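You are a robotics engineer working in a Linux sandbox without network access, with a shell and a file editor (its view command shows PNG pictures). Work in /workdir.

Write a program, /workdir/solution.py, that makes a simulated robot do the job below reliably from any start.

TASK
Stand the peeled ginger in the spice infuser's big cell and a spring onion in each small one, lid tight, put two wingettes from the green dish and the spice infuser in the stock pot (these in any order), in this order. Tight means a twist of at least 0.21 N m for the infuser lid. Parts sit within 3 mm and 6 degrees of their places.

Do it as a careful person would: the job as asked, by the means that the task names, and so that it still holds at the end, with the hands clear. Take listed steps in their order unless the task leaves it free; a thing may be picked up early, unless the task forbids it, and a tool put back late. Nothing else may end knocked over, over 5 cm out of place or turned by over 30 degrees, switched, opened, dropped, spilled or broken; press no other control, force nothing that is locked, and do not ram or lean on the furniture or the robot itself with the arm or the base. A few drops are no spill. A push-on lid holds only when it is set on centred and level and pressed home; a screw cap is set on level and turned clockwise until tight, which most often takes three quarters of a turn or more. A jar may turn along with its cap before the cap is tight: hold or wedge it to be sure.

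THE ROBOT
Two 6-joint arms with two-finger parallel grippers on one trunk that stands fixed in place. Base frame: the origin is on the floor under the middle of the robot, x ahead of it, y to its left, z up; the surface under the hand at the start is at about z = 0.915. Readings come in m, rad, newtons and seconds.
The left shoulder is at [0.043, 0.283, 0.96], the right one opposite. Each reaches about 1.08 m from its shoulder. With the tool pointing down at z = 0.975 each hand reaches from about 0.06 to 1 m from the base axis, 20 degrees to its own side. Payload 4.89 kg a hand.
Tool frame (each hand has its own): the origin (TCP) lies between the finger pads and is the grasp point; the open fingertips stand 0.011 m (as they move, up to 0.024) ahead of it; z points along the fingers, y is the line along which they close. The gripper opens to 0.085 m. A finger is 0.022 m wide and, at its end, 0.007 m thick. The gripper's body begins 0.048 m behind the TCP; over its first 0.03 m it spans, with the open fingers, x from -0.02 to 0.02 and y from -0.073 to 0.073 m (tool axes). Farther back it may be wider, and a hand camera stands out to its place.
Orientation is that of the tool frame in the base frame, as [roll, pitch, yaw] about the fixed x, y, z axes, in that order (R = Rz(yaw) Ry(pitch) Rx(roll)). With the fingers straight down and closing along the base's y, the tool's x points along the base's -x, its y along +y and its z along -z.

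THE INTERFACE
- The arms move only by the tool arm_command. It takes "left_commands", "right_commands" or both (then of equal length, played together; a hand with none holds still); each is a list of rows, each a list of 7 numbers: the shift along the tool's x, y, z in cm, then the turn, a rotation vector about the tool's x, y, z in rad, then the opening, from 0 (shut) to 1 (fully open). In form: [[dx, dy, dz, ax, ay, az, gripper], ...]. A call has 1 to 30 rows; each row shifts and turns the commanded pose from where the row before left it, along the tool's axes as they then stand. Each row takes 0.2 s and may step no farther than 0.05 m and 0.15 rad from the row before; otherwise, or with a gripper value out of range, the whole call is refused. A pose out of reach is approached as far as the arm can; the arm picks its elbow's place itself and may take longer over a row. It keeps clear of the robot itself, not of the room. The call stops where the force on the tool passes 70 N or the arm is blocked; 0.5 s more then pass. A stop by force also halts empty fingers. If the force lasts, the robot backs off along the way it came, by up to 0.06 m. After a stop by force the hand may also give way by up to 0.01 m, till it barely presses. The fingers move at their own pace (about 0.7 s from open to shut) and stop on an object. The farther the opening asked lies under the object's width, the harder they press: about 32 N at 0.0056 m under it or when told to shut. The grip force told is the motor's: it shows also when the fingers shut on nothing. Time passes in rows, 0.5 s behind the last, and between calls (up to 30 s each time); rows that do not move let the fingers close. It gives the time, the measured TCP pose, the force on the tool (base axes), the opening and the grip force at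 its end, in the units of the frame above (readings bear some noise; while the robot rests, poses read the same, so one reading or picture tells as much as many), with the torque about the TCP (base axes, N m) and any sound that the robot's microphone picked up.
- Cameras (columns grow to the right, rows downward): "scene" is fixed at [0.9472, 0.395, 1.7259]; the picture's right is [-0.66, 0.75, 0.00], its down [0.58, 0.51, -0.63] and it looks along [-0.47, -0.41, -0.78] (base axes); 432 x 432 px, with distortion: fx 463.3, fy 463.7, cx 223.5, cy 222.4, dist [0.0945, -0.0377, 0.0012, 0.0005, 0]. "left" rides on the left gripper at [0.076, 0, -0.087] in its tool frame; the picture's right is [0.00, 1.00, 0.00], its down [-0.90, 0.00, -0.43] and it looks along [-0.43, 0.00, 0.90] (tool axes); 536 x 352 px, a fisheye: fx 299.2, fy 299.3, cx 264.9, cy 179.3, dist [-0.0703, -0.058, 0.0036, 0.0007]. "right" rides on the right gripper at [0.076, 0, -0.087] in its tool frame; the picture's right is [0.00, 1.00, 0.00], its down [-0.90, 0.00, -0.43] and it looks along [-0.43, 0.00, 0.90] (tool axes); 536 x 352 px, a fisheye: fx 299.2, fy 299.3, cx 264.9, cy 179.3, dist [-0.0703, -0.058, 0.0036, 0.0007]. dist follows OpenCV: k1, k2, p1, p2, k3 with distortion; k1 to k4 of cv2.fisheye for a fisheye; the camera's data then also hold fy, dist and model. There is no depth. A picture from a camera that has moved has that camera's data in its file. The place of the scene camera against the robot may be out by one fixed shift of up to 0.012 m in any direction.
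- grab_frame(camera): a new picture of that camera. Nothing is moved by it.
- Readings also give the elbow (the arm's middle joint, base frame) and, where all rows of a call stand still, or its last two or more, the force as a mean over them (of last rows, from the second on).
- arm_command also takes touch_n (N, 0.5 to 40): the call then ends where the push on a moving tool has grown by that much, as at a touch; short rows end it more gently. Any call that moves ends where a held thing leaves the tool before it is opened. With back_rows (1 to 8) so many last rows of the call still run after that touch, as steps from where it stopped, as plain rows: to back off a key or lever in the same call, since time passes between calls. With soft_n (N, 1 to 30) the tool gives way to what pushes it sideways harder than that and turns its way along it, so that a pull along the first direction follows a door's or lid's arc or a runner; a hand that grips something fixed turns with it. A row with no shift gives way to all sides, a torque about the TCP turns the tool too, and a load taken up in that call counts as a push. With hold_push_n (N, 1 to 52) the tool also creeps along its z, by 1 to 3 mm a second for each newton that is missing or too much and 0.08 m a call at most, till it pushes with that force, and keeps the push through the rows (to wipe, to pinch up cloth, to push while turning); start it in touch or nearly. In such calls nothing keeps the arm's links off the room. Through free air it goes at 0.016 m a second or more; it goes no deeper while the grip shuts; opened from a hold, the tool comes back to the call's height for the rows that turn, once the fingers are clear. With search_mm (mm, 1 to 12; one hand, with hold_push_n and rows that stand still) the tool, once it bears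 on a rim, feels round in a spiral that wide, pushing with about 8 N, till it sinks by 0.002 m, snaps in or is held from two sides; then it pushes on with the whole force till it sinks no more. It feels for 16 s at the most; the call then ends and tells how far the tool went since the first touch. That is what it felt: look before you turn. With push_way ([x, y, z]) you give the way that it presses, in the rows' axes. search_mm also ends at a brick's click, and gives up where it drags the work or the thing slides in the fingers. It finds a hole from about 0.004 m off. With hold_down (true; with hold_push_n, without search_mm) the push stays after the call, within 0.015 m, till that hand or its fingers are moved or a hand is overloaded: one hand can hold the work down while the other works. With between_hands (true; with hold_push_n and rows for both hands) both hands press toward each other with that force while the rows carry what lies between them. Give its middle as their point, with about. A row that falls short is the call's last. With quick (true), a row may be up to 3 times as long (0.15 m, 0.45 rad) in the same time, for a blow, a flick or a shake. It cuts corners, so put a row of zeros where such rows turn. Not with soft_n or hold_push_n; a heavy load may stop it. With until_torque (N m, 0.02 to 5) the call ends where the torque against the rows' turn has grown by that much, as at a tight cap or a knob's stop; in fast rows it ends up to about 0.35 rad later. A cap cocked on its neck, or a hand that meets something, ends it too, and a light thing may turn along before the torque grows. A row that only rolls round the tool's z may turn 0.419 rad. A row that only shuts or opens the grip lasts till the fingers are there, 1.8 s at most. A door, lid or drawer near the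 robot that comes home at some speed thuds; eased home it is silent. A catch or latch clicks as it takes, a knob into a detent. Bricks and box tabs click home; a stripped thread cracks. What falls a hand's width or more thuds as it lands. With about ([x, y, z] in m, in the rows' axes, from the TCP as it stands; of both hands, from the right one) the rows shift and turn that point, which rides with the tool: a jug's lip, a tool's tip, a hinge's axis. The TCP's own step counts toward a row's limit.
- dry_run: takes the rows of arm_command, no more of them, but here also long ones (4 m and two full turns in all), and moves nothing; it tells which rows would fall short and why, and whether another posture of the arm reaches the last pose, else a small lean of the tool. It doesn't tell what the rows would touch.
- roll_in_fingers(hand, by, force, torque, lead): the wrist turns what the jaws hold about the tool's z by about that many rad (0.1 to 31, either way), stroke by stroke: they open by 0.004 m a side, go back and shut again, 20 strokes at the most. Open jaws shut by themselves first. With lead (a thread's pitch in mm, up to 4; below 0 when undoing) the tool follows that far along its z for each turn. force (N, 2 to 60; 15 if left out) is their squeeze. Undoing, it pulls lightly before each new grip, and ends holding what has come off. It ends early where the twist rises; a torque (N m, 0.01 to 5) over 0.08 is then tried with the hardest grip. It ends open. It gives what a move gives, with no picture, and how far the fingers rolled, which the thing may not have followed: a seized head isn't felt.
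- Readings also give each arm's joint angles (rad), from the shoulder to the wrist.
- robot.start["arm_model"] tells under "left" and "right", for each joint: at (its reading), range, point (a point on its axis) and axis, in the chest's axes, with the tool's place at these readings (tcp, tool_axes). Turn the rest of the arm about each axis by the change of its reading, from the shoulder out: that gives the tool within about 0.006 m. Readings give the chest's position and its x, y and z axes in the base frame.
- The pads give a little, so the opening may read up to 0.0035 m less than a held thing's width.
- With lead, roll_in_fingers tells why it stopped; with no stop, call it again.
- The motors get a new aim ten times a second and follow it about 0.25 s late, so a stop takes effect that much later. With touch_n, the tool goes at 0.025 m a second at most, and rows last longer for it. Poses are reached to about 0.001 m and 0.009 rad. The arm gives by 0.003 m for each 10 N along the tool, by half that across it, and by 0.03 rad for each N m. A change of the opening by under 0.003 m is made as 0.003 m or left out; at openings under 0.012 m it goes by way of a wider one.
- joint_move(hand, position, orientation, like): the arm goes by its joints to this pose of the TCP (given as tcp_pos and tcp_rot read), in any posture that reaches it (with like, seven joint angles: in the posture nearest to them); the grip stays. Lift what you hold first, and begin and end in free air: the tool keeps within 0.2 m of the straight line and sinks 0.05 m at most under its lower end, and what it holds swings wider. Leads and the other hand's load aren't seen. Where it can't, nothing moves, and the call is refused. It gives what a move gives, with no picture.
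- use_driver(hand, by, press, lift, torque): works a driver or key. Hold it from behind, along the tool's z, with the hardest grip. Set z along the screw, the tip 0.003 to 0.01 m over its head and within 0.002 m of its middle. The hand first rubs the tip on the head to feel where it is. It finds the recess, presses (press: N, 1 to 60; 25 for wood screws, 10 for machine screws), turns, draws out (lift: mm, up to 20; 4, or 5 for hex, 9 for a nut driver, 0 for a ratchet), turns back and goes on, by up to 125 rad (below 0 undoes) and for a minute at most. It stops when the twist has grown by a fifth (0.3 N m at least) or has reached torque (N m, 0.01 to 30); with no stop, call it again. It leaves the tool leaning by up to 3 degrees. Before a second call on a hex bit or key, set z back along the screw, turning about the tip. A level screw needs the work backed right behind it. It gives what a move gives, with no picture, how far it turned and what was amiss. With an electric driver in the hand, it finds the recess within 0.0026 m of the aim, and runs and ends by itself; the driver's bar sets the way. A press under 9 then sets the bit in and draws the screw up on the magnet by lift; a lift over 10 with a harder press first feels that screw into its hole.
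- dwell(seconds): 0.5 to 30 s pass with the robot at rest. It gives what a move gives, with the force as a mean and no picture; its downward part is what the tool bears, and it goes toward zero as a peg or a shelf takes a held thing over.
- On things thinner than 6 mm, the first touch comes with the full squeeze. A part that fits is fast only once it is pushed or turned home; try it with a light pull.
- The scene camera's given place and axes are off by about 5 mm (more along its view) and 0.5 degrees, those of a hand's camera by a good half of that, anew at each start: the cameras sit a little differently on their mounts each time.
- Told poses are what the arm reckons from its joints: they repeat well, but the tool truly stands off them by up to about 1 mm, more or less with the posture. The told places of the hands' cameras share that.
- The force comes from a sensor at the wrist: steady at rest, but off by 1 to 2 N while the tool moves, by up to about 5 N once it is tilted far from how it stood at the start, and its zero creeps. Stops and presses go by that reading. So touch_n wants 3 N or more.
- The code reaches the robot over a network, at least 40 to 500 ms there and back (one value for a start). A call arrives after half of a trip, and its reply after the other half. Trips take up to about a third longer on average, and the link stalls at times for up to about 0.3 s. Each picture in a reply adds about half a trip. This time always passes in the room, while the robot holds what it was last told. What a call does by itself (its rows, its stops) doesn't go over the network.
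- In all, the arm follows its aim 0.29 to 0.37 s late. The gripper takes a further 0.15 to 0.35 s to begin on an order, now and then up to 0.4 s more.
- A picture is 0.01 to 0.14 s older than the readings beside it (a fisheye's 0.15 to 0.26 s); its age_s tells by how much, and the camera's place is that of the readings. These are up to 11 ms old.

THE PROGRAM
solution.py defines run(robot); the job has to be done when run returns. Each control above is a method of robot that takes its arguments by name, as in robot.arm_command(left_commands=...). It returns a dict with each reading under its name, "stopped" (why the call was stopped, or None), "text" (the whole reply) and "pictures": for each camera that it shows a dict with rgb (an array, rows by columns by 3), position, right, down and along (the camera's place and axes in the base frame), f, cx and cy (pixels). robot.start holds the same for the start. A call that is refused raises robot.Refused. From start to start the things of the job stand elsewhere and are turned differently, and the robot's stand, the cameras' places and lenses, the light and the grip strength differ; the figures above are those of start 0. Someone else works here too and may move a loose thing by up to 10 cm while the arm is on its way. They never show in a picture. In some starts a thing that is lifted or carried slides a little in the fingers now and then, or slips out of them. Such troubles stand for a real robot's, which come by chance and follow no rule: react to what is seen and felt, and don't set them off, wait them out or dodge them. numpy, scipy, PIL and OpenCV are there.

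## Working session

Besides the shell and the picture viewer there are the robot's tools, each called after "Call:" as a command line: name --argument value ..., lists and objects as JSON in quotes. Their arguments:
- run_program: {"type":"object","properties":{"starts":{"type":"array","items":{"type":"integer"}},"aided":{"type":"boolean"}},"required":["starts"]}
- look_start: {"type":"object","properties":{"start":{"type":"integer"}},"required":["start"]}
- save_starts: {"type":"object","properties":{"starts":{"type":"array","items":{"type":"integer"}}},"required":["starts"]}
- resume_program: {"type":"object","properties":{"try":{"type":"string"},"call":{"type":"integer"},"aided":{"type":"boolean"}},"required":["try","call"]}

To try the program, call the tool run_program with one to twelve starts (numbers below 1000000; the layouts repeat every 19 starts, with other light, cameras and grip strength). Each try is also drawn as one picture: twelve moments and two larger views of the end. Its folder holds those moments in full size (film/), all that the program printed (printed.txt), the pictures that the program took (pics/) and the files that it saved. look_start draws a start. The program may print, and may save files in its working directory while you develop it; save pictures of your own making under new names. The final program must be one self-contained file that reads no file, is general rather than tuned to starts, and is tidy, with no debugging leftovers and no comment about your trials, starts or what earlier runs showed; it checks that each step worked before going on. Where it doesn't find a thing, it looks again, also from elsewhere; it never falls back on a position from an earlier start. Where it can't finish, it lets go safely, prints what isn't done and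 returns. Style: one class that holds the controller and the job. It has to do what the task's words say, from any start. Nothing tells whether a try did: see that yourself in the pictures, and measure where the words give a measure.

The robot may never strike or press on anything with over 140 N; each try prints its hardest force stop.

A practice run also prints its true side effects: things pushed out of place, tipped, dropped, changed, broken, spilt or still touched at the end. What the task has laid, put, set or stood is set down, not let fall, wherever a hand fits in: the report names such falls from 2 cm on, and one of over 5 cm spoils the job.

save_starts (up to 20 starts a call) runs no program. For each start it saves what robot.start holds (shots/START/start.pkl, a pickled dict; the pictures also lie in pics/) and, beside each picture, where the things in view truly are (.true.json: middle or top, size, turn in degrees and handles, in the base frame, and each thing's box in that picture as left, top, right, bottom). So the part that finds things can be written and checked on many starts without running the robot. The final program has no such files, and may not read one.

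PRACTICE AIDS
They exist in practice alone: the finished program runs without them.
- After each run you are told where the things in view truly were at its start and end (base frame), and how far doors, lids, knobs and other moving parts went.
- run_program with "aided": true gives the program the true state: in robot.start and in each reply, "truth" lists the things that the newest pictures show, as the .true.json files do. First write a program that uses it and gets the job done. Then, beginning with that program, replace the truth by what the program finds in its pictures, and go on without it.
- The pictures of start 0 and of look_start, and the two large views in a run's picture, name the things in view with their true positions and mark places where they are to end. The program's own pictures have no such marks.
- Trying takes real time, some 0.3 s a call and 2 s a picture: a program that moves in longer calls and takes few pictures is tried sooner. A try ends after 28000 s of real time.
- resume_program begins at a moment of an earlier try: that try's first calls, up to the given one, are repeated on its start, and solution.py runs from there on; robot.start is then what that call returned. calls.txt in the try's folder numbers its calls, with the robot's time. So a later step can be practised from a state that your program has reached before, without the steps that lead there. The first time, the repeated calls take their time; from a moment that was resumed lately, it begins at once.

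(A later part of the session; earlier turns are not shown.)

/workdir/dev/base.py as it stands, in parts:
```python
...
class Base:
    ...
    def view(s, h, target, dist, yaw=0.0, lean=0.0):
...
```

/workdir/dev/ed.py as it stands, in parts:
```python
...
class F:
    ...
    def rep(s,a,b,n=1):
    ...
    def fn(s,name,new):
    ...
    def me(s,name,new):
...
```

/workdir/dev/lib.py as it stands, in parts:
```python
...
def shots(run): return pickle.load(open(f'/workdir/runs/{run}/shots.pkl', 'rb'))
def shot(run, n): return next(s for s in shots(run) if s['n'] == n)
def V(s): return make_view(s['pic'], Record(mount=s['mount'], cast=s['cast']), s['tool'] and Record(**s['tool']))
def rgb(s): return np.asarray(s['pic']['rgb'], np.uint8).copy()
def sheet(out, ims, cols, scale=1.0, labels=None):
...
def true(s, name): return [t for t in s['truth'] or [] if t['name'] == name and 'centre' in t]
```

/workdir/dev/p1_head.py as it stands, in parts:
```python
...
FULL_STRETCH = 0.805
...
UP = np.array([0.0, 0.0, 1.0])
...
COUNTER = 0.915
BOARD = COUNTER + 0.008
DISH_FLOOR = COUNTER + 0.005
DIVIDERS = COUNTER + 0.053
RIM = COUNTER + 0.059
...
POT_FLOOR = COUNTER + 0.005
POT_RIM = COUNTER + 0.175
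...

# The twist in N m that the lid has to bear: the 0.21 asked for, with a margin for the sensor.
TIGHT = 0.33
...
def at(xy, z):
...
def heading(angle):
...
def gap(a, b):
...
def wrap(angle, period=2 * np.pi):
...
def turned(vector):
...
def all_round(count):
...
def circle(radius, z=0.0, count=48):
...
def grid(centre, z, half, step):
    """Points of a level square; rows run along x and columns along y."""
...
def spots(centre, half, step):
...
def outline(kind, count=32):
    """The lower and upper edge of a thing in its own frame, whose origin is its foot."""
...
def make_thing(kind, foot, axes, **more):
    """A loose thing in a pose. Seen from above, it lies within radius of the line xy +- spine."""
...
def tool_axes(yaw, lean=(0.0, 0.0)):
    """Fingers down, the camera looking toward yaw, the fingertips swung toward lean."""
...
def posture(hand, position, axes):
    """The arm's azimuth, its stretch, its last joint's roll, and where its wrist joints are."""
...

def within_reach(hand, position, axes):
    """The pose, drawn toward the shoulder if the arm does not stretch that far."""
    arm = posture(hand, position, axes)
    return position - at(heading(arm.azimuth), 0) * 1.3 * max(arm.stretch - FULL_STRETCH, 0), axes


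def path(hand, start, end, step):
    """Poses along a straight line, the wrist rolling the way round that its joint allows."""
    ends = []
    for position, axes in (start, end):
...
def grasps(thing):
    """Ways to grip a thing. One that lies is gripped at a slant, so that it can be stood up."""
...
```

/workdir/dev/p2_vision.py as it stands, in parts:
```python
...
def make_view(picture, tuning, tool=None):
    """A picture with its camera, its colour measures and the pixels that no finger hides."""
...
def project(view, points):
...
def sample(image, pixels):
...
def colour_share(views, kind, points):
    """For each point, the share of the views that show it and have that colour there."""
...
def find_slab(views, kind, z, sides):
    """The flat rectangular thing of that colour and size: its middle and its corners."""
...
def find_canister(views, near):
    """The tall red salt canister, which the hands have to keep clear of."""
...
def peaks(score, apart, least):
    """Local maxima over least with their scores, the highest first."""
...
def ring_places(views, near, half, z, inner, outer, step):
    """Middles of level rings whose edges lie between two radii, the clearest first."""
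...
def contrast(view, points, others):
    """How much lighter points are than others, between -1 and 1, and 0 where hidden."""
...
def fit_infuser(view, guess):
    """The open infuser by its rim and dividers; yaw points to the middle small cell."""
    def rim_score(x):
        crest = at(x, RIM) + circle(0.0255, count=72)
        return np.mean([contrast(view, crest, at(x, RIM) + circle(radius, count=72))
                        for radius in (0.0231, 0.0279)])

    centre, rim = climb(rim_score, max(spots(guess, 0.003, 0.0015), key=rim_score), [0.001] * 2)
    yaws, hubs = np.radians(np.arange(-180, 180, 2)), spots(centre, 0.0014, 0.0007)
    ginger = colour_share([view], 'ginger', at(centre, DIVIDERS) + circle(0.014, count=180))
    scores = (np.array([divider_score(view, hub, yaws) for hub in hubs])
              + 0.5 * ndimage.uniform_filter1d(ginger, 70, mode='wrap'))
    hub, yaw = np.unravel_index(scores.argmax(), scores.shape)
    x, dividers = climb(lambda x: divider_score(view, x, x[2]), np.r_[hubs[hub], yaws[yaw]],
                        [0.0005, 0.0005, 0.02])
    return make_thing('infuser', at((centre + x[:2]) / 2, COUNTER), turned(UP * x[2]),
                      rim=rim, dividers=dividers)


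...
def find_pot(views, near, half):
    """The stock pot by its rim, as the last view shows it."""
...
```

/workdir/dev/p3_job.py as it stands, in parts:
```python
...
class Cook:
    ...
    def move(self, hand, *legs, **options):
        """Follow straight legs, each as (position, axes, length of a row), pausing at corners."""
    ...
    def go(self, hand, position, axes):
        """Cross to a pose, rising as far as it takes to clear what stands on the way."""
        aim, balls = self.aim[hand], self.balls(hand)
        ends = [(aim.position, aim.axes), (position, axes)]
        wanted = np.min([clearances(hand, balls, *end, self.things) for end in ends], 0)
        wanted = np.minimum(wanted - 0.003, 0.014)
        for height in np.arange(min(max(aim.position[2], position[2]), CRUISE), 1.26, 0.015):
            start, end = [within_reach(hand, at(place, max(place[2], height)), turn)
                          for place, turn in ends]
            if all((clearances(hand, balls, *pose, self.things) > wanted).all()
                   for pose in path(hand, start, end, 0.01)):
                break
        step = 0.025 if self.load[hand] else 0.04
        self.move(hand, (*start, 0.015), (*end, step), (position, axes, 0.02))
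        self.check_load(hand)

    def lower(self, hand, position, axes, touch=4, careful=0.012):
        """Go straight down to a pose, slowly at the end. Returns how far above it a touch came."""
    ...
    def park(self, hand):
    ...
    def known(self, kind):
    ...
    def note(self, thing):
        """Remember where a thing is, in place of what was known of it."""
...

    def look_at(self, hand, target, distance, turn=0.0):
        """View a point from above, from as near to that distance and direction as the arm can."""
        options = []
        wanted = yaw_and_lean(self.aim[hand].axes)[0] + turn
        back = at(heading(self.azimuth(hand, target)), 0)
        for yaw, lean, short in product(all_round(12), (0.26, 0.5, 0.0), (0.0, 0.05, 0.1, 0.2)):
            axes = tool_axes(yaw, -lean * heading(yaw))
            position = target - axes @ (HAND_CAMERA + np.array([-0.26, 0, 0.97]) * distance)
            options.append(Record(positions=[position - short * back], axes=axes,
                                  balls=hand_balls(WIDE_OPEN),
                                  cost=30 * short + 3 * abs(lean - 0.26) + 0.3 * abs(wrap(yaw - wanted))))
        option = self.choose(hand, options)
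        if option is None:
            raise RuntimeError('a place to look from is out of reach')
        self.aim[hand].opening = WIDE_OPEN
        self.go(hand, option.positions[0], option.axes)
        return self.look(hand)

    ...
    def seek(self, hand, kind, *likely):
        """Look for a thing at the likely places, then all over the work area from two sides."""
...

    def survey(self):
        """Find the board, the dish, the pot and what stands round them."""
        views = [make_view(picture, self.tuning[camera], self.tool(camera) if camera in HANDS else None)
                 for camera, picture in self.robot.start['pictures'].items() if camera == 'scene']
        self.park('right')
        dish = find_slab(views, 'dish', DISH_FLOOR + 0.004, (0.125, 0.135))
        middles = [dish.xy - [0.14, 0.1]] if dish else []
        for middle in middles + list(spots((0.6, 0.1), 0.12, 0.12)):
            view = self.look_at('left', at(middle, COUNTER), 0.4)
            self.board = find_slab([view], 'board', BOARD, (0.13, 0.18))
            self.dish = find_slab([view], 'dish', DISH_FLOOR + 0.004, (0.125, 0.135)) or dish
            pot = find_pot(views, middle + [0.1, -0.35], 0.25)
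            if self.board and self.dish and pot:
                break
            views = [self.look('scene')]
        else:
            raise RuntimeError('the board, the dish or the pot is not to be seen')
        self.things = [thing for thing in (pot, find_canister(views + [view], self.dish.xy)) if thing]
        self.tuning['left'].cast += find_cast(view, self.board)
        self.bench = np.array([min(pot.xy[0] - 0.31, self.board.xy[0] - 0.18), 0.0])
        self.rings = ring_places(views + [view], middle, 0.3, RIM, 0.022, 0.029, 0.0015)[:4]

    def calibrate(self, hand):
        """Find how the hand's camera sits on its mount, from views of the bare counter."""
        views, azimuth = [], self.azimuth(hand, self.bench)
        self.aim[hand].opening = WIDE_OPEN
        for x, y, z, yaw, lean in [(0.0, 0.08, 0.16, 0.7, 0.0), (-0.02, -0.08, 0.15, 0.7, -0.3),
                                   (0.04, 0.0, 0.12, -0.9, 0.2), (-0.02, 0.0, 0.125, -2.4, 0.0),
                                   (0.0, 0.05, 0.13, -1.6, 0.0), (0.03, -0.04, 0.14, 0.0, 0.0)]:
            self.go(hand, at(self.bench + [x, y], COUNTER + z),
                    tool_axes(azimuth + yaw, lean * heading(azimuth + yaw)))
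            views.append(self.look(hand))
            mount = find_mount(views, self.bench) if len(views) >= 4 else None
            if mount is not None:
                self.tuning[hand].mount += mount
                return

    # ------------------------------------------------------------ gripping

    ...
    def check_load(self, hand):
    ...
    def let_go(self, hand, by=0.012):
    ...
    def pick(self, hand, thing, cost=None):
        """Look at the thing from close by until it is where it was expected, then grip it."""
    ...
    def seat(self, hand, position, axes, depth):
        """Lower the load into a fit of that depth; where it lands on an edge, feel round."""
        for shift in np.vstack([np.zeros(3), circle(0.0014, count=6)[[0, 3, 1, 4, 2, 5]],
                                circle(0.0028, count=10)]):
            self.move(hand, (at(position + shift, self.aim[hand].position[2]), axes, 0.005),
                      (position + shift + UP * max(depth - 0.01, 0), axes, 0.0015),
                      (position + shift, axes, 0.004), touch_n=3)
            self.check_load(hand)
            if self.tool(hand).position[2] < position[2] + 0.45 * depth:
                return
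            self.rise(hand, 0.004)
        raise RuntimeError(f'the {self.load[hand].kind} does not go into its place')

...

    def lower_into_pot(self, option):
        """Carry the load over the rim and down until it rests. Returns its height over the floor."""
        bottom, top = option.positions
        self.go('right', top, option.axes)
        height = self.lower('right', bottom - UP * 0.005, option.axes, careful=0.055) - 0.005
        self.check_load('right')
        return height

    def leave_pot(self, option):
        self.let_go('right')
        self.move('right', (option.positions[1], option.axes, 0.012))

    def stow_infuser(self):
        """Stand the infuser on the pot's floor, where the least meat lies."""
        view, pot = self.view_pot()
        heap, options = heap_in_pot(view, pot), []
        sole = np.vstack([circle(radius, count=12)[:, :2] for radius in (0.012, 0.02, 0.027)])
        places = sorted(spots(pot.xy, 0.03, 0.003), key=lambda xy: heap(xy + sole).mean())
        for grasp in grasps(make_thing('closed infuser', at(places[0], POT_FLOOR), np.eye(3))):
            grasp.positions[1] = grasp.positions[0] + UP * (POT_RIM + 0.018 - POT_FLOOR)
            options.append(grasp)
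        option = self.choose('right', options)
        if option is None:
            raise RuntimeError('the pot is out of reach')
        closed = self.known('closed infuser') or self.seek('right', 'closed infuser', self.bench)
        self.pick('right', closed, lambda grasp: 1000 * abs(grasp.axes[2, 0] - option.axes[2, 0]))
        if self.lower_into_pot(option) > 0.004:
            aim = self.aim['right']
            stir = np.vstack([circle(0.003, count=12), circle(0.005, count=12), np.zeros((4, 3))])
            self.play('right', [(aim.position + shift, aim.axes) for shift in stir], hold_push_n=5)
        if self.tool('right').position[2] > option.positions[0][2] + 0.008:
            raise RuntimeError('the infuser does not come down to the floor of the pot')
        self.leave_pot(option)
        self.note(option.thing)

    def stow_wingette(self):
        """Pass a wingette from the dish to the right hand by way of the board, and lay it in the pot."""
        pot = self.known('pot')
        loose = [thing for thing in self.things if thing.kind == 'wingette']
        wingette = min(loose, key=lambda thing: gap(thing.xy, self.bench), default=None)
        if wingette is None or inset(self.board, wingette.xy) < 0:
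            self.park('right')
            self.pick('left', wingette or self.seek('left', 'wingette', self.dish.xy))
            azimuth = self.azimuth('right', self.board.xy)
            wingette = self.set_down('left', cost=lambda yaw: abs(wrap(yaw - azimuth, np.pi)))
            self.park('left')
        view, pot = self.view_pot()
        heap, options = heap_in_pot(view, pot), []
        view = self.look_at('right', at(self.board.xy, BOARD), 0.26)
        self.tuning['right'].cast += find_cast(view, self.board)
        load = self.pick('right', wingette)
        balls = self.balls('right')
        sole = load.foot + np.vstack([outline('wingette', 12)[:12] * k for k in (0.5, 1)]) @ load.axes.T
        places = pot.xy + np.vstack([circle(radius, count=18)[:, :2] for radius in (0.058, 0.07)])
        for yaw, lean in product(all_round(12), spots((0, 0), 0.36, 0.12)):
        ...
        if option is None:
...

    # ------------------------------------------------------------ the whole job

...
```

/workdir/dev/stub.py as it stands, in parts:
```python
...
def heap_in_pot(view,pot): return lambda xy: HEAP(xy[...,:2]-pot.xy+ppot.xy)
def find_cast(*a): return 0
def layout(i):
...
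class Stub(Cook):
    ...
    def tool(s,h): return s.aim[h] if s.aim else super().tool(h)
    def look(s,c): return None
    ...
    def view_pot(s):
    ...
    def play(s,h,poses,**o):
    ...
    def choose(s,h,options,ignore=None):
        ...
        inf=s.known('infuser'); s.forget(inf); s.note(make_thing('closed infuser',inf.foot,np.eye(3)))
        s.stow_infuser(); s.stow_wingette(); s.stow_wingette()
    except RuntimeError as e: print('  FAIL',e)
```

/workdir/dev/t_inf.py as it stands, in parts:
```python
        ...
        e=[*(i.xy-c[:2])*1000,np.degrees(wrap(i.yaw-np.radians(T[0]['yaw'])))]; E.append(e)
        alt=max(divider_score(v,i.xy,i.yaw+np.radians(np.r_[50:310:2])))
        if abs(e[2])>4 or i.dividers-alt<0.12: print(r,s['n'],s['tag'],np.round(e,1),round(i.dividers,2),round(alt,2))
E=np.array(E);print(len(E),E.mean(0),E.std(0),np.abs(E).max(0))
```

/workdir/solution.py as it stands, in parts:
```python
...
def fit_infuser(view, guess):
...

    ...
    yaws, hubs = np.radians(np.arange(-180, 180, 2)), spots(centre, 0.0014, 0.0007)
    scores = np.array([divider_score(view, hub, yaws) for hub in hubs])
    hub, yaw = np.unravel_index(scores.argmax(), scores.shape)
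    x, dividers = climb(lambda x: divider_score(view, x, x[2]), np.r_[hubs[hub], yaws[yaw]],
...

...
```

View /tmp/s.png

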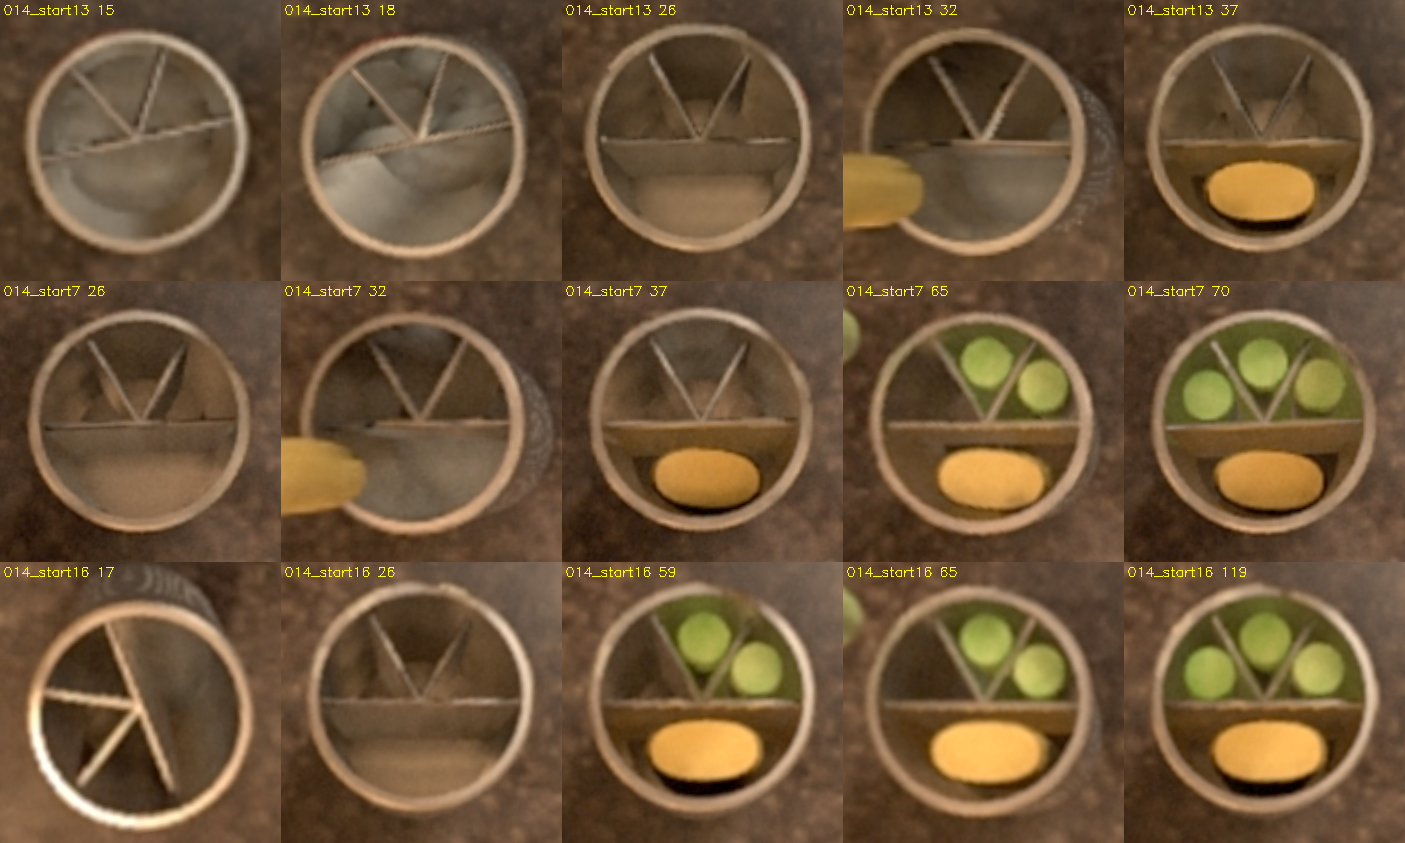

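```bash
cd /workdir && python3 - <<'EOF'
exec(open('dev/ed.py').read())
with F(2) as f:
    f.fn('divider_score','''
def spokes(hub, angles, aside=0.0):
    """Points along the tops of dividers at those angles, or along lines beside them."""
    ways = np.stack([np.cos(angles), np.sin(angles), 0 * angles], -1)[..., None, :]
    return (at(hub, DIVIDERS) + ways * np.linspace(0.005, 0.021, 17)[:, None]
            + np.cross(UP, ways) * aside)


def divider_score(view, hub, yaws):
    """How clearly the dividers show as light lines, for each of these yaws of the infuser."""
    angles = np.add.outer(yaws, np.radians([-90, -30, 30, 90]))
    left, right = (contrast(view, spokes(hub, angles), spokes(hub, angles, aside))
                   for aside in (0.0017, -0.0017))
    return (np.minimum(left, right) + left + right).mean((-1, -2)) / 3


def big_cell_bearing(view, hub, yaw):
    """The dividers look much alike after a sixth of a turn; find the half that has none."""
    angles = yaw + all_round(6) + np.pi / 6
    light = np.array([sample(view.light, project(view, spokes(hub, angles, aside)))
                      for aside in np.linspace(-0.0028, 0.0028, 9)])
    edges = np.abs(np.median(np.diff(light, 2, axis=0), -1)).sum(0)
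    plain = 2 * colour_share([view], 'ginger', spokes(hub, angles)).mean(-1) - np.log(edges + 0.03)
    big_cell_bearing.margin = np.diff(np.sort(plain + np.roll(plain, 1)))[-1]
    return wrap(angles[np.argmax(plain + np.roll(plain, 1))] - np.pi / 6)
''')
    f.rep("""    ginger = colour_share([view], 'ginger', at(centre, DIVIDERS) + circle(0.014, count=180))
    scores = (np.array([divider_score(view, hub, yaws) for hub in hubs])
              + 0.5 * ndimage.uniform_filter1d(ginger, 70, mode='wrap'))
""","""    scores = np.array([divider_score(view, hub, yaws) for hub in hubs])
""")
    f.rep("""    return make_thing('infuser', at((centre + x[:2]) / 2, COUNTER), turned(UP * x[2]),
                      rim=rim, dividers=dividers)""","""    axes = turned(UP * (big_cell_bearing(view, x, x[2]) + np.pi))
    return make_thing('infuser', at((centre + x[:2]) / 2, COUNTER), axes, rim=rim, dividers=dividers)""")
EOF
sed -i 's/        alt=max.*/        alt=big_cell_bearing.margin/; s/i.dividers-alt<0.12/alt<1.0/' dev/t_inf.py; python3 dev/t_inf.py 013 014
```

```text
014_start13 32 fill/fill_infuser [-0.6  0.6 -0.8] 0.64 0.95
76 [-0.5525  0.0474  0.1454] [0.524  0.7838 0.5412] [1.7641 2.5185 1.5554]
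```

```bash
cd /workdir && sed -i '/big_cell_bearing.margin/d' dev/p2_vision.py && sed -i 's/        alt=big.*/        alt=9/' dev/t_inf.py && python3 - <<'EOF'
exec(open('dev/lib.py').read())
import json
def med(v,c,z,half):
    px=project(v,grid(c,z,half,half/25)); px=px[sample(v.clear,px)>0.9]
    return np.median([sample(v.warm,px),sample(v.tint,px)],1)
D=[]
for n in range(39):
    st=pickle.load(open(f'/workdir/shots/{n}/start.pkl','rb'))
    v=make_view(st['pictures']['scene'],Record(mount=np.zeros(6),cast=np.zeros(2)))
    T=json.load(open(glob.glob(f'shots/{n}/pics/*scene*.true.json')[0])); T=T if isinstance(T,list) else T.get('things')
    b=[t for t in T if t['name']=='small white board' and 'centre' in t][0]['centre']
    a=med(v,(0.65,0.15),COUNTER,0.25); bb=med(v,b,BOARD,0.055)-[0.16,0.14]; D.append(np.r_[a-bb,bb])
D=np.array(D); print(D.mean(0),D.std(0),D.min(0),D.max(0))
for r in sorted(glob.glob('/workdir/runs/01[3-9]*/shots.pkl')):
    r=r.split('/')[-2]; S=shots(r)
    s=S[0]; v=V(s); print(r,S[-1]['cast'], med(v,(0.65,0.15),COUNTER,0.25)-S[5]['cast'], [(med(V(q),q['tool']['position'],COUNTER,0.08)+q['cast']-[x for x in S if x['cam']==q['cam']][-1]['cast']).round(2) for q in S if 'calib' in q['tag']][::2])
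EOF
```

```text
Traceback (most recent call last):
  File "<stdin>", line 11, in <module>
IndexError: list index out of range
```

```bash
cd /workdir && python3 - <<'EOF'
exec(open('dev/lib.py').read())
import json
def med(v,c,z,half):
    px=project(v,grid(c,z,half,half/25)); px=px[sample(v.clear,px)>0.9]
    return np.median([sample(v.warm,px),sample(v.tint,px)],1)
D=[]
for n in range(39):
    st=pickle.load(open(f'/workdir/shots/{n}/start.pkl','rb'))
    v=make_view(st['pictures']['scene'],Record(mount=np.zeros(6),cast=np.zeros(2)))
    T=json.load(open(glob.glob(f'shots/{n}/pics/*scene*.true.json')[0])); T=T if isinstance(T,list) else T.get('things')
    b=[t for t in T if t['name']=='small white board' and 'centre' in t]
    if not b: continue
    b=b[0]['centre']
    a=med(v,(0.65,0.15),COUNTER,0.25); bb=med(v,b,BOARD,0.055)-[0.16,0.14]; D.append(np.r_[a-bb,bb])
D=np.array(D); print(len(D),D.mean(0),D.std(0),D.min(0),D.max(0))
for r in sorted(glob.glob('/workdir/runs/01[3-9]*/shots.pkl')):
    r=r.split('/')[-2]; S=shots(r)
    s=S[0]; v=V(s); print(r,S[5]['cast'], med(v,(0.65,0.15),COUNTER,0.25)-S[5]['cast'], [(med(V(q),q['tool']['position'],COUNTER,0.08)+q['cast']-[x for x in S if x['cam']==q['cam']][-1]['cast']).round(2).tolist() for q in S if 'calib' in q['tag']][::2])
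EOF
```

```text
33 [ 0.3008  0.0975  0.0708 -0.0505] [0.0301 0.0286 0.0376 0.0382] [ 0.2545  0.0074 -0.0222 -0.1418] [0.4057 0.1453 0.1254 0.0554]
013_start2 [ 0.1387 -0.0894] [0.2387 0.1217] [[0.26, 0.12], [0.23, 0.07], [0.41, 0.03], [0.39, 0.01]]
014_start0 [-0.0273 -0.065 ] [0.2711 0.1761] [[0.27, 0.17], [0.25, 0.14]]
014_start11 [ 0.0873 -0.0336] [0.2921 0.1215] [[0.3, 0.1], [0.3, 0.12], [0.31, 0.19], [0.28, 0.18]]
014_start13 [ 0.0844 -0.0388] [0.2726 0.1065] [[0.3, 0.11], [0.26, 0.08], [0.36, 0.08], [0.29, 0.06]]
014_start16 [ 0.0881 -0.0849] [0.3074 0.1139] [[0.33, 0.11], [0.28, 0.09]]
014_start7 [ 0.1084 -0.1376] [0.2914 0.1491] [[0.3, 0.15], [0.26, 0.13], [0.32, 0.12], [0.27, 0.12]]
```

```bash
cd /workdir && python3 - <<'EOF'
exec(open('dev/ed.py').read())
with F(1) as f:
    f.rep("""# The twist in N m""","""# Colours as (warm, tint), by which the cameras' white balance is set.
COUNTER_COLOUR, BOARD_COLOUR = (0.28, 0.12), (0.16, 0.14)

# The twist in N m""")
    f.fn('within_reach','''
def within_reach(hand, position, axes):
    """The position, drawn toward the shoulder if the arm does not stretch that far."""
    for _ in range(3):
        arm = posture(hand, position, axes)
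        excess = max(arm.stretch + 0.002 - FULL_STRETCH, 0)
        position = position - at(heading(arm.azimuth), 0) * 1.2 * excess
    return position
''')
    f.s=f.s.rstrip('\n')+'''


def way_out_of_pot(pot, bottom, axes):
    """Positions from the pot's floor up past the meat, and from there over the rim."""
    hover = bottom + UP * 0.06
    top = within_reach('right', at(bottom, bottom[2] + POT_RIM + 0.018 - POT_FLOOR), axes)
    return [bottom, *np.linspace(hover, top, 5)]

'''
    f.rep("def way_out_of_pot(pot, bottom","def way_out_of_pot(bottom")
with F(2) as f:
    f.fn('find_cast','''
def find_cast(view, points, colour):
    """By how much the camera's colours are off, going by points that mostly have that colour."""
    pixels = project(view, points)
    pixels = pixels[sample(view.clear, pixels) > 0.9]
    return np.median([sample(view.warm, pixels), sample(view.tint, pixels)], 1) - colour
''')
with F(3) as f:
    f.rep("""            start, end = [within_reach(hand, at(place, max(place[2], height)), turn)
""","""            start, end = [(within_reach(hand, at(place, max(place[2], height)), turn), turn)
""")
    f.rep("""    def look_at(self""",'''    def balance(self, camera, view, points, colour):
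        """Correct the camera's white balance, in this view and from now on."""
        cast = find_cast(view, points, colour)
        self.tuning[camera].cast += cast
        view.warm, view.tint = view.warm - cast[0], view.tint - cast[1]

    def look_at(self''')
    f.me('survey','''
    def survey(self):
        """Find the board, the dish, the pot and what stands round them."""
        self.park('right')
        scene = self.look('scene')
        self.balance('scene', scene, grid((0.65, 0.15), COUNTER, 0.25, 0.01), COUNTER_COLOUR)
        dish = find_slab([scene], 'dish', DISH_FLOOR + 0.004, (0.125, 0.135))
        middles = [dish.xy - [0.14, 0.1]] if dish else []
        for middle in middles + list(spots((0.6, 0.1), 0.12, 0.12)):
            view = self.look_at('left', at(middle, COUNTER), 0.4)
            self.balance('left', view, grid(middle, COUNTER, 0.25, 0.01), COUNTER_COLOUR)
            self.board = find_slab([view], 'board', BOARD, (0.13, 0.18))
            self.dish = find_slab([view], 'dish', DISH_FLOOR + 0.004, (0.125, 0.135)) or dish
            pot = find_pot([scene], middle + [0.1, -0.35], 0.25)
            if self.board and self.dish and pot:
                break
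            scene = self.look('scene')
        else:
            raise RuntimeError('the board, the dish or the pot is not to be seen')
        self.things = [thing for thing in (pot, find_canister([scene, view], self.dish.xy)) if thing]
        self.balance('left', view, grid(self.board.xy, BOARD, 0.055, 0.005), BOARD_COLOUR)
        self.bench = np.array([min(pot.xy[0] - 0.31, self.board.xy[0] - 0.18), 0.0])
        self.rings = ring_places([scene, view], middle, 0.3, RIM, 0.022, 0.029, 0.0015)[:4]
''')
    f.rep("""                self.tuning[hand].mount += mount
""","""                self.tuning[hand].mount += mount
                if hand == 'right':
                    self.balance(hand, views[0], grid(self.bench, COUNTER, 0.1, 0.005), COUNTER_COLOUR)
""")
    f.rep("circle(0.0028, count=10)]","circle(0.0028, count=4)]")
    f.me('lower_into_pot','''
    def lower_into_pot(self, option):
        """Carry the load over the rim and down until it rests. Returns its height over the floor."""
        bottom, hover, *_, top = option.positions
        self.go('right', top, option.axes)
        if self.move('right', (hover, option.axes, 0.005), touch_n=5):
            self.lower('right', bottom - UP * 0.005, option.axes, careful=0.06)
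        self.check_load('right')
        return self.tool('right').position[2] - bottom[2]
''')
    f.me('leave_pot','''
    def leave_pot(self, option):
        height = self.aim['right'].position[2]
        _, hover, *_, top = option.positions
        self.move('right', *[(place, option.axes, 0.012) for place in (hover, top) if place[2] > height])
''')
    f.me('stow_infuser','''
    def stow_infuser(self):
        """Stand the infuser on the pot's floor, where the least meat lies."""
        view, pot = self.view_pot()
        heap, options = heap_in_pot(view, pot), []
        sole = np.vstack([circle(radius, count=16)[:, :2] for radius in (0.012, 0.02, 0.027, 0.031)])
        places = spots(pot.xy, 0.084, 0.003)
        for reach in (0.03, 0.078, 0.084):
            near = places[np.linalg.norm(places - pot.xy, axis=1) < reach]
            meat = heap(near[:, None] + sole).mean(1)
            placed = make_thing('closed infuser', at(near[meat.argmin()], POT_FLOOR), np.eye(3))
            for grasp in grasps(placed):
                grasp.positions = way_out_of_pot(grasp.positions[0], grasp.axes)
                grasp.cost += 100 * meat.min()
                options.append(grasp)
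        option = self.choose('right', options)
        if option is None:
            raise RuntimeError('the pot is out of reach')
        closed = self.known('closed infuser') or self.seek('right', 'closed infuser', self.bench)
        self.pick('right', closed, lambda grasp: 1000 * abs(grasp.axes[2, 0] - option.axes[2, 0]))
        if self.lower_into_pot(option) > 0.004:
            aim = self.aim['right']
            stir = np.vstack([circle(0.003, count=12), circle(0.005, count=12), np.zeros((4, 3))])
            self.play('right', [(aim.position + shift, aim.axes) for shift in stir], hold_push_n=5)
        if self.tool('right').position[2] > option.positions[0][2] + 0.008:
            raise RuntimeError('the infuser does not come down to the floor of the pot')
        self.let_go('right')
        self.leave_pot(option)
        self.note(option.thing)
''')
    f.rep("""        self.tuning['right'].cast += find_cast(view, self.board)
""","""        self.balance('right', view, grid(self.board.xy, BOARD, 0.055, 0.005), BOARD_COLOUR)
""")
    a=f.s.index("        sole = load.foot + np.vstack([outline('wingette'"); b=f.s.index("    # ------------------------------------------------------------ the whole job")
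    f.s=f.s[:a]+'''        body = np.vstack([outline('wingette', 12)[:12] * k for k in (0.5, 1)]) @ load.axes.T
        sole = np.vstack([body, [(x, y, 0) for x in (-0.011, 0.011) for y in (-0.026, 0.026)]])
        places = [xy for xy in spots(pot.xy, 0.07, 0.007) if gap(xy, pot.xy) < 0.07]
        for yaw, lean in product(all_round(18), spots((0, 0), 0.36, 0.12)):
            axes = tool_axes(yaw, lean)
            under = sole @ axes.T
            meat = heap(np.array(places)[:, None] + under[:, :2])
            costs = 6 * meat.max(1) + 4 * meat.mean(1) - 100 * under[:, 2].min()
            for k in np.argsort(costs)[:30]:
                bottom = at(places[k], POT_FLOOR - under[:, 2].min()) - axes @ load.foot
                options.append(Record(bottom=bottom, axes=axes, balls=balls, cost=costs[k]))
        options = sorted(options, key=lambda option: option.cost)[:4000]
        for option in options:
            option.positions = way_out_of_pot(option.bottom, option.axes)
        for highest in (0.034, 0.038, 0.042, 0.046, 0.06):
            option = self.choose('right', options)
            if option is None:
                break
            if self.lower_into_pot(option) < highest:
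                self.let_go('right')
                return self.leave_pot(option)
            self.leave_pot(option)
            options = [other for other in options if gap(other.bottom, option.bottom) > 0.02]
        raise RuntimeError('there is no room for the wingette in the pot')

'''+f.s[b:]
EOF
cat dev/stub.py | head -120
```

```text
import sys,json,time,pickle,inspect
exec(open('/workdir/dev/p1_head.py').read()+open('/workdir/dev/p2_vision.py').read()+open('/workdir/dev/p3_job.py').read())
np.set_printoptions(precision=3,suppress=True,linewidth=200,legacy='1.25')
S=pickle.load(open('/workdir/runs/013_start2/shots.pkl','rb'))
p=[p for p in S if 'view_pot' in p['tag']][0]
pv=make_view(p['pic'],Record(mount=p['mount'],cast=p['cast']),Record(**p['tool'])); ppot=find_pot([pv],(0.68,-0.267),0.05); HEAP=heap_in_pot(pv,ppot)
def heap_in_pot(view,pot): return lambda xy: HEAP(xy[...,:2]-pot.xy+ppot.xy)
def find_cast(*a): return 0
def layout(i):
    T=[t for j in (i,i+19) for c in ('scene','left','right') for t in json.load(open(f'/workdir/shots/{j}/pics/000_{c}.true.json'))['things'] if 'centre' in t]
    L={}
    for t in T:
        l=L.setdefault(t['name'],[])
        if all(gap(t['centre'],u['centre'])>0.01 for u in l): l.append(t)
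    return L
def slab(xy,a,b): return Record(xy=np.array(xy[:2]),corners=np.float32(np.array(xy[:2])+np.array([[a,b],[-a,b],[-a,-b],[a,-b]])/2))
class Stub(Cook):
    def __init__(s,i):
        st=pickle.load(open(f'/workdir/shots/{i}/start.pkl','rb')); s.aim=None; super().__init__(Record(start=st,Refused=KeyError))
        L=layout(i); W=np.mean([t['centre'] for t in L['wingette']],0)[:2]
        pot=np.array(L['stock pot'][0]['centre'][:2]) if 'stock pot' in L else np.round((W-[0.03,0.433]-[0.68,-0.217])/0.05)*0.05+[0.68,-0.217]
        s.dish=slab(W,0.135,0.125); s.board=slab(L['small white board'][0]['centre'] if 'small white board' in L else W-[0.15,0.043],0.13,0.18)
        s.things=[Record(kind='pot',xy=pot,spine=np.zeros(2),radius=0.13,top=POT_RIM),Record(kind='canister',xy=pot+[0.109,0.294],spine=np.zeros(2),radius=0.048,top=CANISTER_TOP)]
        for n,k in (('spice infuser','infuser'),('peeled ginger piece','ginger'),('spring onion piece','onion'),('infuser lid','lid'),('wingette','wingette')):
            for t in L[n]: s.note(make_thing(k,at(t['centre'],s.ground(t['centre'])),turned(UP*np.radians(t['yaw']))))
        s.bench=np.array([min(pot[0]-0.31,s.board.xy[0]-0.18),0.0]); s.rings=[]; s.last=None
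    def tool(s,h): return s.aim[h] if s.aim else super().tool(h)
    def look(s,c): return None
    def forget(s,t): s.last=t; super().forget(t)
    def spot(s,v,kind,near,half):
        if s.last is not None and s.last.kind==kind and gap(s.last.xy,near)<1e-6: return s.note(s.last)
        return s.known(kind)
    def holds(s,*a): return True
    def view_pot(s):
        s.look_at('right', at(s.known('pot').xy, POT_FLOOR), 0.41); return None,s.known('pot')
    def play(s,h,poses,**o):
        fs=[f.function for f in inspect.stack()[2:5]]
        st=[posture(h,*p) for p in poses]; m=max(a.stretch for a in st); r=max(abs(a.roll) for a in st)
        th=[t for t in s.things if not(fs[:2]==['lower','pick'] and t is s.last)]
        c=np.min([clearances(h,s.balls(h),*p,th) for p in poses],0)
        if m>0.808 or r>3.0 or min(a.stretch for a in st)<0.2: print('    REACH',h,fs,round(m,3),round(r,2))
        if c.min()<0.001 and 'grip' not in fs: print('    CLEAR',h,fs,th[c.argmin()-1].kind,round(c.min(),4))
        s.aim[h].position,s.aim[h].axes=poses[-1]; return True
    def choose(s,h,options,ignore=None):
        t=time.time(); o=super().choose(h,options,ignore); f=inspect.stack()[1].function
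        if o is None or (f!='look_at' and (o.cost>1 or 'stow' in f)):
            y,l=yaw_and_lean(o.axes) if o else (0,0)
            print('  ',f,h,ignore and ignore.kind,o and (o.positions[0][:2]-(s.known('pot').xy if 'stow' in f or 'pot' in f else 0),round(y,2),l,'cost',round(o.cost,2)),f'{time.time()-t:.1f}s')
        return o
if __name__=='__main__':
  for i in map(int,sys.argv[1:]):
    s=Stub(i); print(i,s.known('pot').xy)
    try:
        s.bring_infuser()
        for k in ('ginger','onion','onion','onion','lid'):
            s.pick('left',s.known(k)); s.go('left',at(s.bench,1.047),tool_axes(0)); s.load['left']=None
        inf=s.known('infuser'); s.forget(inf); s.note(make_thing('closed infuser',inf.foot,np.eye(3)))
        s.stow_infuser(); s.stow_wingette(); s.stow_wingette()
    except RuntimeError as e: print('  FAIL',e)
```

```bash
cd /workdir && python3 - <<'EOF'
exec(open('dev/ed.py').read())
with F(1) as f:
    f.s=f.s[:f.s.index('def way_out_of_pot')]+'''def pot_options(pot, heap, axes, balls, sole):
    """The places in the pot that the hand fits in and where the least meat lies under the load.

    sole holds the load's lowest points, from the TCP. The positions of each option lead from the
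    floor up past the meat, and from there over the rim.
    """
    places = spots((0, 0), 0.084, 0.004)
    places = pot.xy + places[np.linalg.norm(places, axis=1) < 0.083] - sole.mean(0)[:2]
    z = POT_FLOOR - sole[:, 2].min()
    hand = balls[:, :3] @ axes.T
    inside = hand[:, 2] + z < POT_RIM + 0.01
    out = np.linalg.norm(places[:, None] + hand[inside, :2] - pot.xy, axis=2) + balls[inside, 3]
    places = places[out.max(1) < 0.114]
    meat = heap(places[:, None] + sole[:, :2])
    costs = 6 * meat.max(1) + 10 * meat.mean(1)
    for k in np.argsort(costs)[:60:15]:
        bottom = at(places[k], z)
        top = within_reach('right', bottom + UP * (POT_RIM + 0.018 - POT_FLOOR), axes)
        yield Record(positions=[bottom, *np.linspace(bottom + UP * 0.06, top, 5)], axes=axes,
                     balls=balls, cost=costs[k])


'''
with F(3) as f:
    a=f.s.index("        sole = np.vstack([circle(radius, count=16)"); b=f.s.index("        option = self.choose('right', options)\n        if option is None:\n            raise RuntimeError('the pot is out")
    f.s=f.s[:a]+'''        sole = np.vstack([circle(radius, count=16) for radius in (0.014, 0.024, 0.03)])
        for grasp in grasps(make_thing('closed infuser', np.zeros(3), np.eye(3))):
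            for option in pot_options(pot, heap, grasp.axes, grasp.balls, sole - grasp.positions[0]):
                option.cost = 3 * option.cost + grasp.cost
                option.foot = option.positions[0] - grasp.positions[0]
                options.append(option)
'''+f.s[b:]
    f.rep("self.note(option.thing)","self.note(make_thing('closed infuser', option.foot, np.eye(3)))")
    a=f.s.index("        body = np.vstack([outline('wingette'"); b=f.s.index("        for highest in")
    f.s=f.s[:a]+'''        body = np.vstack([outline('wingette', 12)[:12] * k for k in (0.5, 1)]) @ load.axes.T
        sole = load.foot + np.vstack([body, list(product((-0.011, 0.011), (-0.026, 0.026), [0]))])
        for yaw, lean in product(all_round(18), spots((0, 0), 0.36, 0.18)):
            axes = tool_axes(yaw, lean)
            for option in pot_options(pot, heap, axes, balls, sole @ axes.T):
                option.cost += 50 * np.ptp(body @ axes[2])
                options.append(option)
'''+f.s[b:]
EOF
sed -i 's/^def find_cast.*$//; s/    def look(s,c): return None/    def look(s,c): return None\n    def balance(s,*a): pass/' dev/stub.py; time python3 dev/stub.py 0 7 11 13 16
```

```text
0 [ 0.68  -0.217]
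   stow_infuser right None (array([-0.075,  0.011]), -0.26, array([-0.193,  0.052]), 'cost', 6.04) 0.0s
   plan_grasp right closed infuser (array([ 0.372, -0.004]), -1.05, array([-0.1  ,  0.173]), 'cost', 1.21) 0.0s
   plan_grasp right closed infuser (array([ 0.372, -0.004]), -1.05, array([-0.1  ,  0.173]), 'cost', 1.2) 0.0s
   set_down left None (array([0.54 , 0.135]), 0.79, array([0., 0.]), 'cost', 2.36) 0.0s
   stow_wingette right None (array([ 0.008, -0.001]), -0.35, array([0.  , 0.18]), 'cost', 4.45) 0.0s
   set_down left None (array([0.54 , 0.135]), -2.36, array([0., 0.]), 'cost', 2.37) 0.0s
   stow_wingette right None (array([ 0.008, -0.001]), -0.35, array([0.  , 0.18]), 'cost', 4.45) 0.0s
7 [ 0.78  -0.167]
   stow_infuser right None (array([-0.075,  0.011]), -0.26, array([-0.193,  0.052]), 'cost', 6.1) 0.0s
   plan_grasp right closed infuser (array([ 0.47 , -0.005]), -1.57, array([0. , 0.2]), 'cost', 1.21) 0.0s
   plan_grasp right closed infuser (array([ 0.47 , -0.005]), -1.57, array([0. , 0.2]), 'cost', 1.2) 0.0s
   set_down left None (array([0.64 , 0.185]), 0.79, array([0., 0.]), 'cost', 2.73) 0.0s
   stow_wingette right None (array([ 0.008, -0.001]), -0.35, array([0.  , 0.18]), 'cost', 4.45) 0.1s
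   set_down left None (array([0.64 , 0.185]), -2.36, array([0., 0.]), 'cost', 2.74) 0.0s
   stow_wingette right None (array([ 0.008, -0.001]), -0.35, array([0.  , 0.18]), 'cost', 4.45) 0.1s
11 [ 0.88  -0.117]
   stow_infuser right None (array([-0.078,  0.004]), -0.0, array([-0.1,  0. ]), 'cost', 7.24) 0.0s
    CLEAR right ['lower_into_pot', 'stow_infuser', '<module>'] pot -0.0065
   set_down left None (array([0.74 , 0.235]), 0.79, array([0., 0.]), 'cost', 3.14) 0.0s
   plan_grasp right wingette (array([0.734, 0.229]), 0.79, array([0.283, 0.283]), 'cost', 2.68) 0.0s
   plan_grasp right wingette (array([0.734, 0.229]), 0.79, array([0.283, 0.283]), 'cost', 2.4) 0.0s
   stow_wingette right None (array([0.048, 0.044]), 1.05, array([0.18, 0.36]), 'cost', 3.94) 0.1s
   set_down left None (array([0.738, 0.237]), -2.36, array([ 0.085, -0.085]), 'cost', 3.16) 0.0s
   plan_grasp right wingette (array([0.734, 0.229]), 0.79, array([0.283, 0.283]), 'cost', 2.68) 0.0s
   plan_grasp right wingette (array([0.734, 0.229]), 0.79, array([0.283, 0.283]), 'cost', 2.4) 0.0s
   stow_wingette right None (array([0.048, 0.044]), 1.05, array([0.18, 0.36]), 'cost', 3.94) 0.0s
13 [ 0.83  -0.267]
   plan_grasp left infuser (array([ 0.829, -0.042]), -0.05, array([ 0.3  , -0.016]), 'cost', 1.88) 0.1s
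   plan_grasp left infuser (array([ 0.829, -0.042]), -0.05, array([ 0.3  , -0.016]), 'cost', 1.8) 0.1s
   stow_infuser right None (array([-0.075,  0.011]), 2.88, array([-0.193,  0.052]), 'cost', 6.11) 0.0s
   plan_grasp right closed infuser (array([0.517, 0.004]), -2.09, array([-0.1  , -0.173]), 'cost', 1.26) 0.0s
   plan_grasp right closed infuser (array([0.517, 0.004]), -2.09, array([-0.1  , -0.173]), 'cost', 1.2) 0.0s
    CLEAR right ['lower_into_pot', 'stow_infuser', '<module>'] pot -0.0053
   set_down left None (array([0.675, 0.085]), 0.39, array([0., 0.]), 'cost', 2.11) 0.0s
   stow_wingette right None (array([ 0.008, -0.001]), -0.35, array([0.  , 0.18]), 'cost', 4.41) 0.0s
   set_down left None (array([0.675, 0.086]), -2.75, array([ 0.015, -0.037]), 'cost', 2.13) 0.0s
   stow_wingette right None (array([ 0.008, -0.001]), -0.35, array([0.  , 0.18]), 'cost', 4.41) 0.0s
16 [ 0.88  -0.267]
   stow_infuser right None (array([-0.075,  0.011]), 2.88, array([-0.193,  0.052]), 'cost', 6.01) 0.0s
   plan_grasp right closed infuser (array([ 0.574, -0.002]), 2.62, array([-0.173,  0.1  ]), 'cost', 1.26) 0.0s
   plan_grasp right closed infuser (array([ 0.574, -0.002]), 2.62, array([-0.173,  0.1  ]), 'cost', 1.2) 0.0s
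    CLEAR right ['lower_into_pot', 'stow_infuser', '<module>'] pot -0.0062
   set_down left None (array([0.74 , 0.085]), 0.39, array([0., 0.]), 'cost', 2.17) 0.0s
   stow_wingette right None (array([ 0.008, -0.001]), -0.35, array([0.  , 0.18]), 'cost', 4.41) 0.0s
   plan_grasp left wingette (array([0.939, 0.17 ]), 1.64, array([ 0.127, -0.091]), 'cost', 1.14) 0.0s
    REACH left ['lower', 'pick', 'stow_wingette'] 0.81 1.76
   set_down left None (array([0.741, 0.088]), 0.39, array([-0.046, -0.149]), 'cost', 2.18) 0.0s
   stow_wingette right None (array([ 0.008, -0.001]), -0.35, array([0.  , 0.18]), 'cost', 4.41) 0.0s
real	0m36.688s
user	0m36.700s
sys	0m0.136s
```

```bash
cd /workdir && python3 - <<'EOF'
exec(open('dev/lib.py').read())
for r,n in (('013_start2',None),('014_start7',162),('014_start11',116),('014_start13',115)):
    s=shot(r,n) if n else [s for s in shots(r) if 'view_pot' in s['tag']][0]; v=V(s); c=np.array(true(s,'stock pot')[0]['centre'][:2])
    pot=find_pot([v],c,0.05); print(r,(pot.xy-c)*1000,'cam',v.origin[:2]-c,v.origin[2])
    heap=heap_in_pot(v,pot)
    P=grid(c,0,0.086,0.002)[...,:2]; R=np.linalg.norm(P-c,axis=-1)
    sole=np.vstack([circle(radius, count=16) for radius in (0.012,0.02,0.024,0.027)])[:,:2]
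    m=np.minimum(3*heap(P[:,:,None]+sole),1).mean(-1); m[R>0.083]=1
    print([((P[i]-c).round(3).tolist(),round(1-sc,3)) for i,sc in peaks(1-m,10,0.5)])
EOF
```

```text
013_start2 [-0.4234 -1.9779] cam [0.0113 0.0049] 1.3337188684014911
[([0.052, 0.064], 0.018), ([-0.082, 0.01], 0.021), ([-0.004, 0.0], 0.235), ([-0.036, -0.074], 0.289), ([-0.004, -0.064], 0.322), ([0.074, -0.036], 0.432)]
014_start7 [ 9.1094 -4.4531] cam [0.0086 0.0055] 1.3305493943573956
[([-0.082, 0.012], 0.031), ([0.054, 0.062], 0.069), ([0.006, 0.002], 0.296), ([-0.004, -0.072], 0.303), ([0.072, -0.04], 0.337)]
014_start11 [ 3.8952 -6.6824] cam [-0.0495 -0.0913] 1.3224164868514765
[([-0.08, 0.016], 0.048), ([0.062, 0.054], 0.155), ([0.0, -0.082], 0.283), ([0.01, 0.008], 0.291), ([0.074, -0.034], 0.423)]
014_start13 [ 8.4825 -4.715 ] cam [0.0101 0.0039] 1.3388371177575706
[([0.052, 0.064], 0.037), ([-0.08, 0.016], 0.05), ([-0.008, -0.082], 0.29), ([-0.002, 0.0], 0.303), ([0.076, -0.032], 0.325)]
```

```bash
cd /workdir && python3 - <<'EOF'
exec(open('dev/lib.py').read())
ims=[]
for r,n in (('013_start2',None),('014_start7',162),('014_start11',116),('014_start13',115)):
    s=shot(r,n) if n else [s for s in shots(r) if 'view_pot' in s['tag']][0]; v=V(s); c=np.array(true(s,'stock pot')[0]['centre'][:2])
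    rr=np.arange(0.105,0.1401,0.00025)
    P=np.array([at(c,POT_RIM)+circle(x,count=1400) for x in rr]); px=project(v,P)
    im=np.dstack([sample(rgb(s)[...,k],px) for k in range(3)]); im=np.uint8(255*np.clip(im/255*1.3,0,1)**0.7)
    for x in (0.12,0.1275): im[int(round((x-0.105)/0.00025)),::6]=(0,255,0)
    ims.append(im)
sheet('/tmp/s.png',ims,1,1)
EOF
```

```text
(no output)
```

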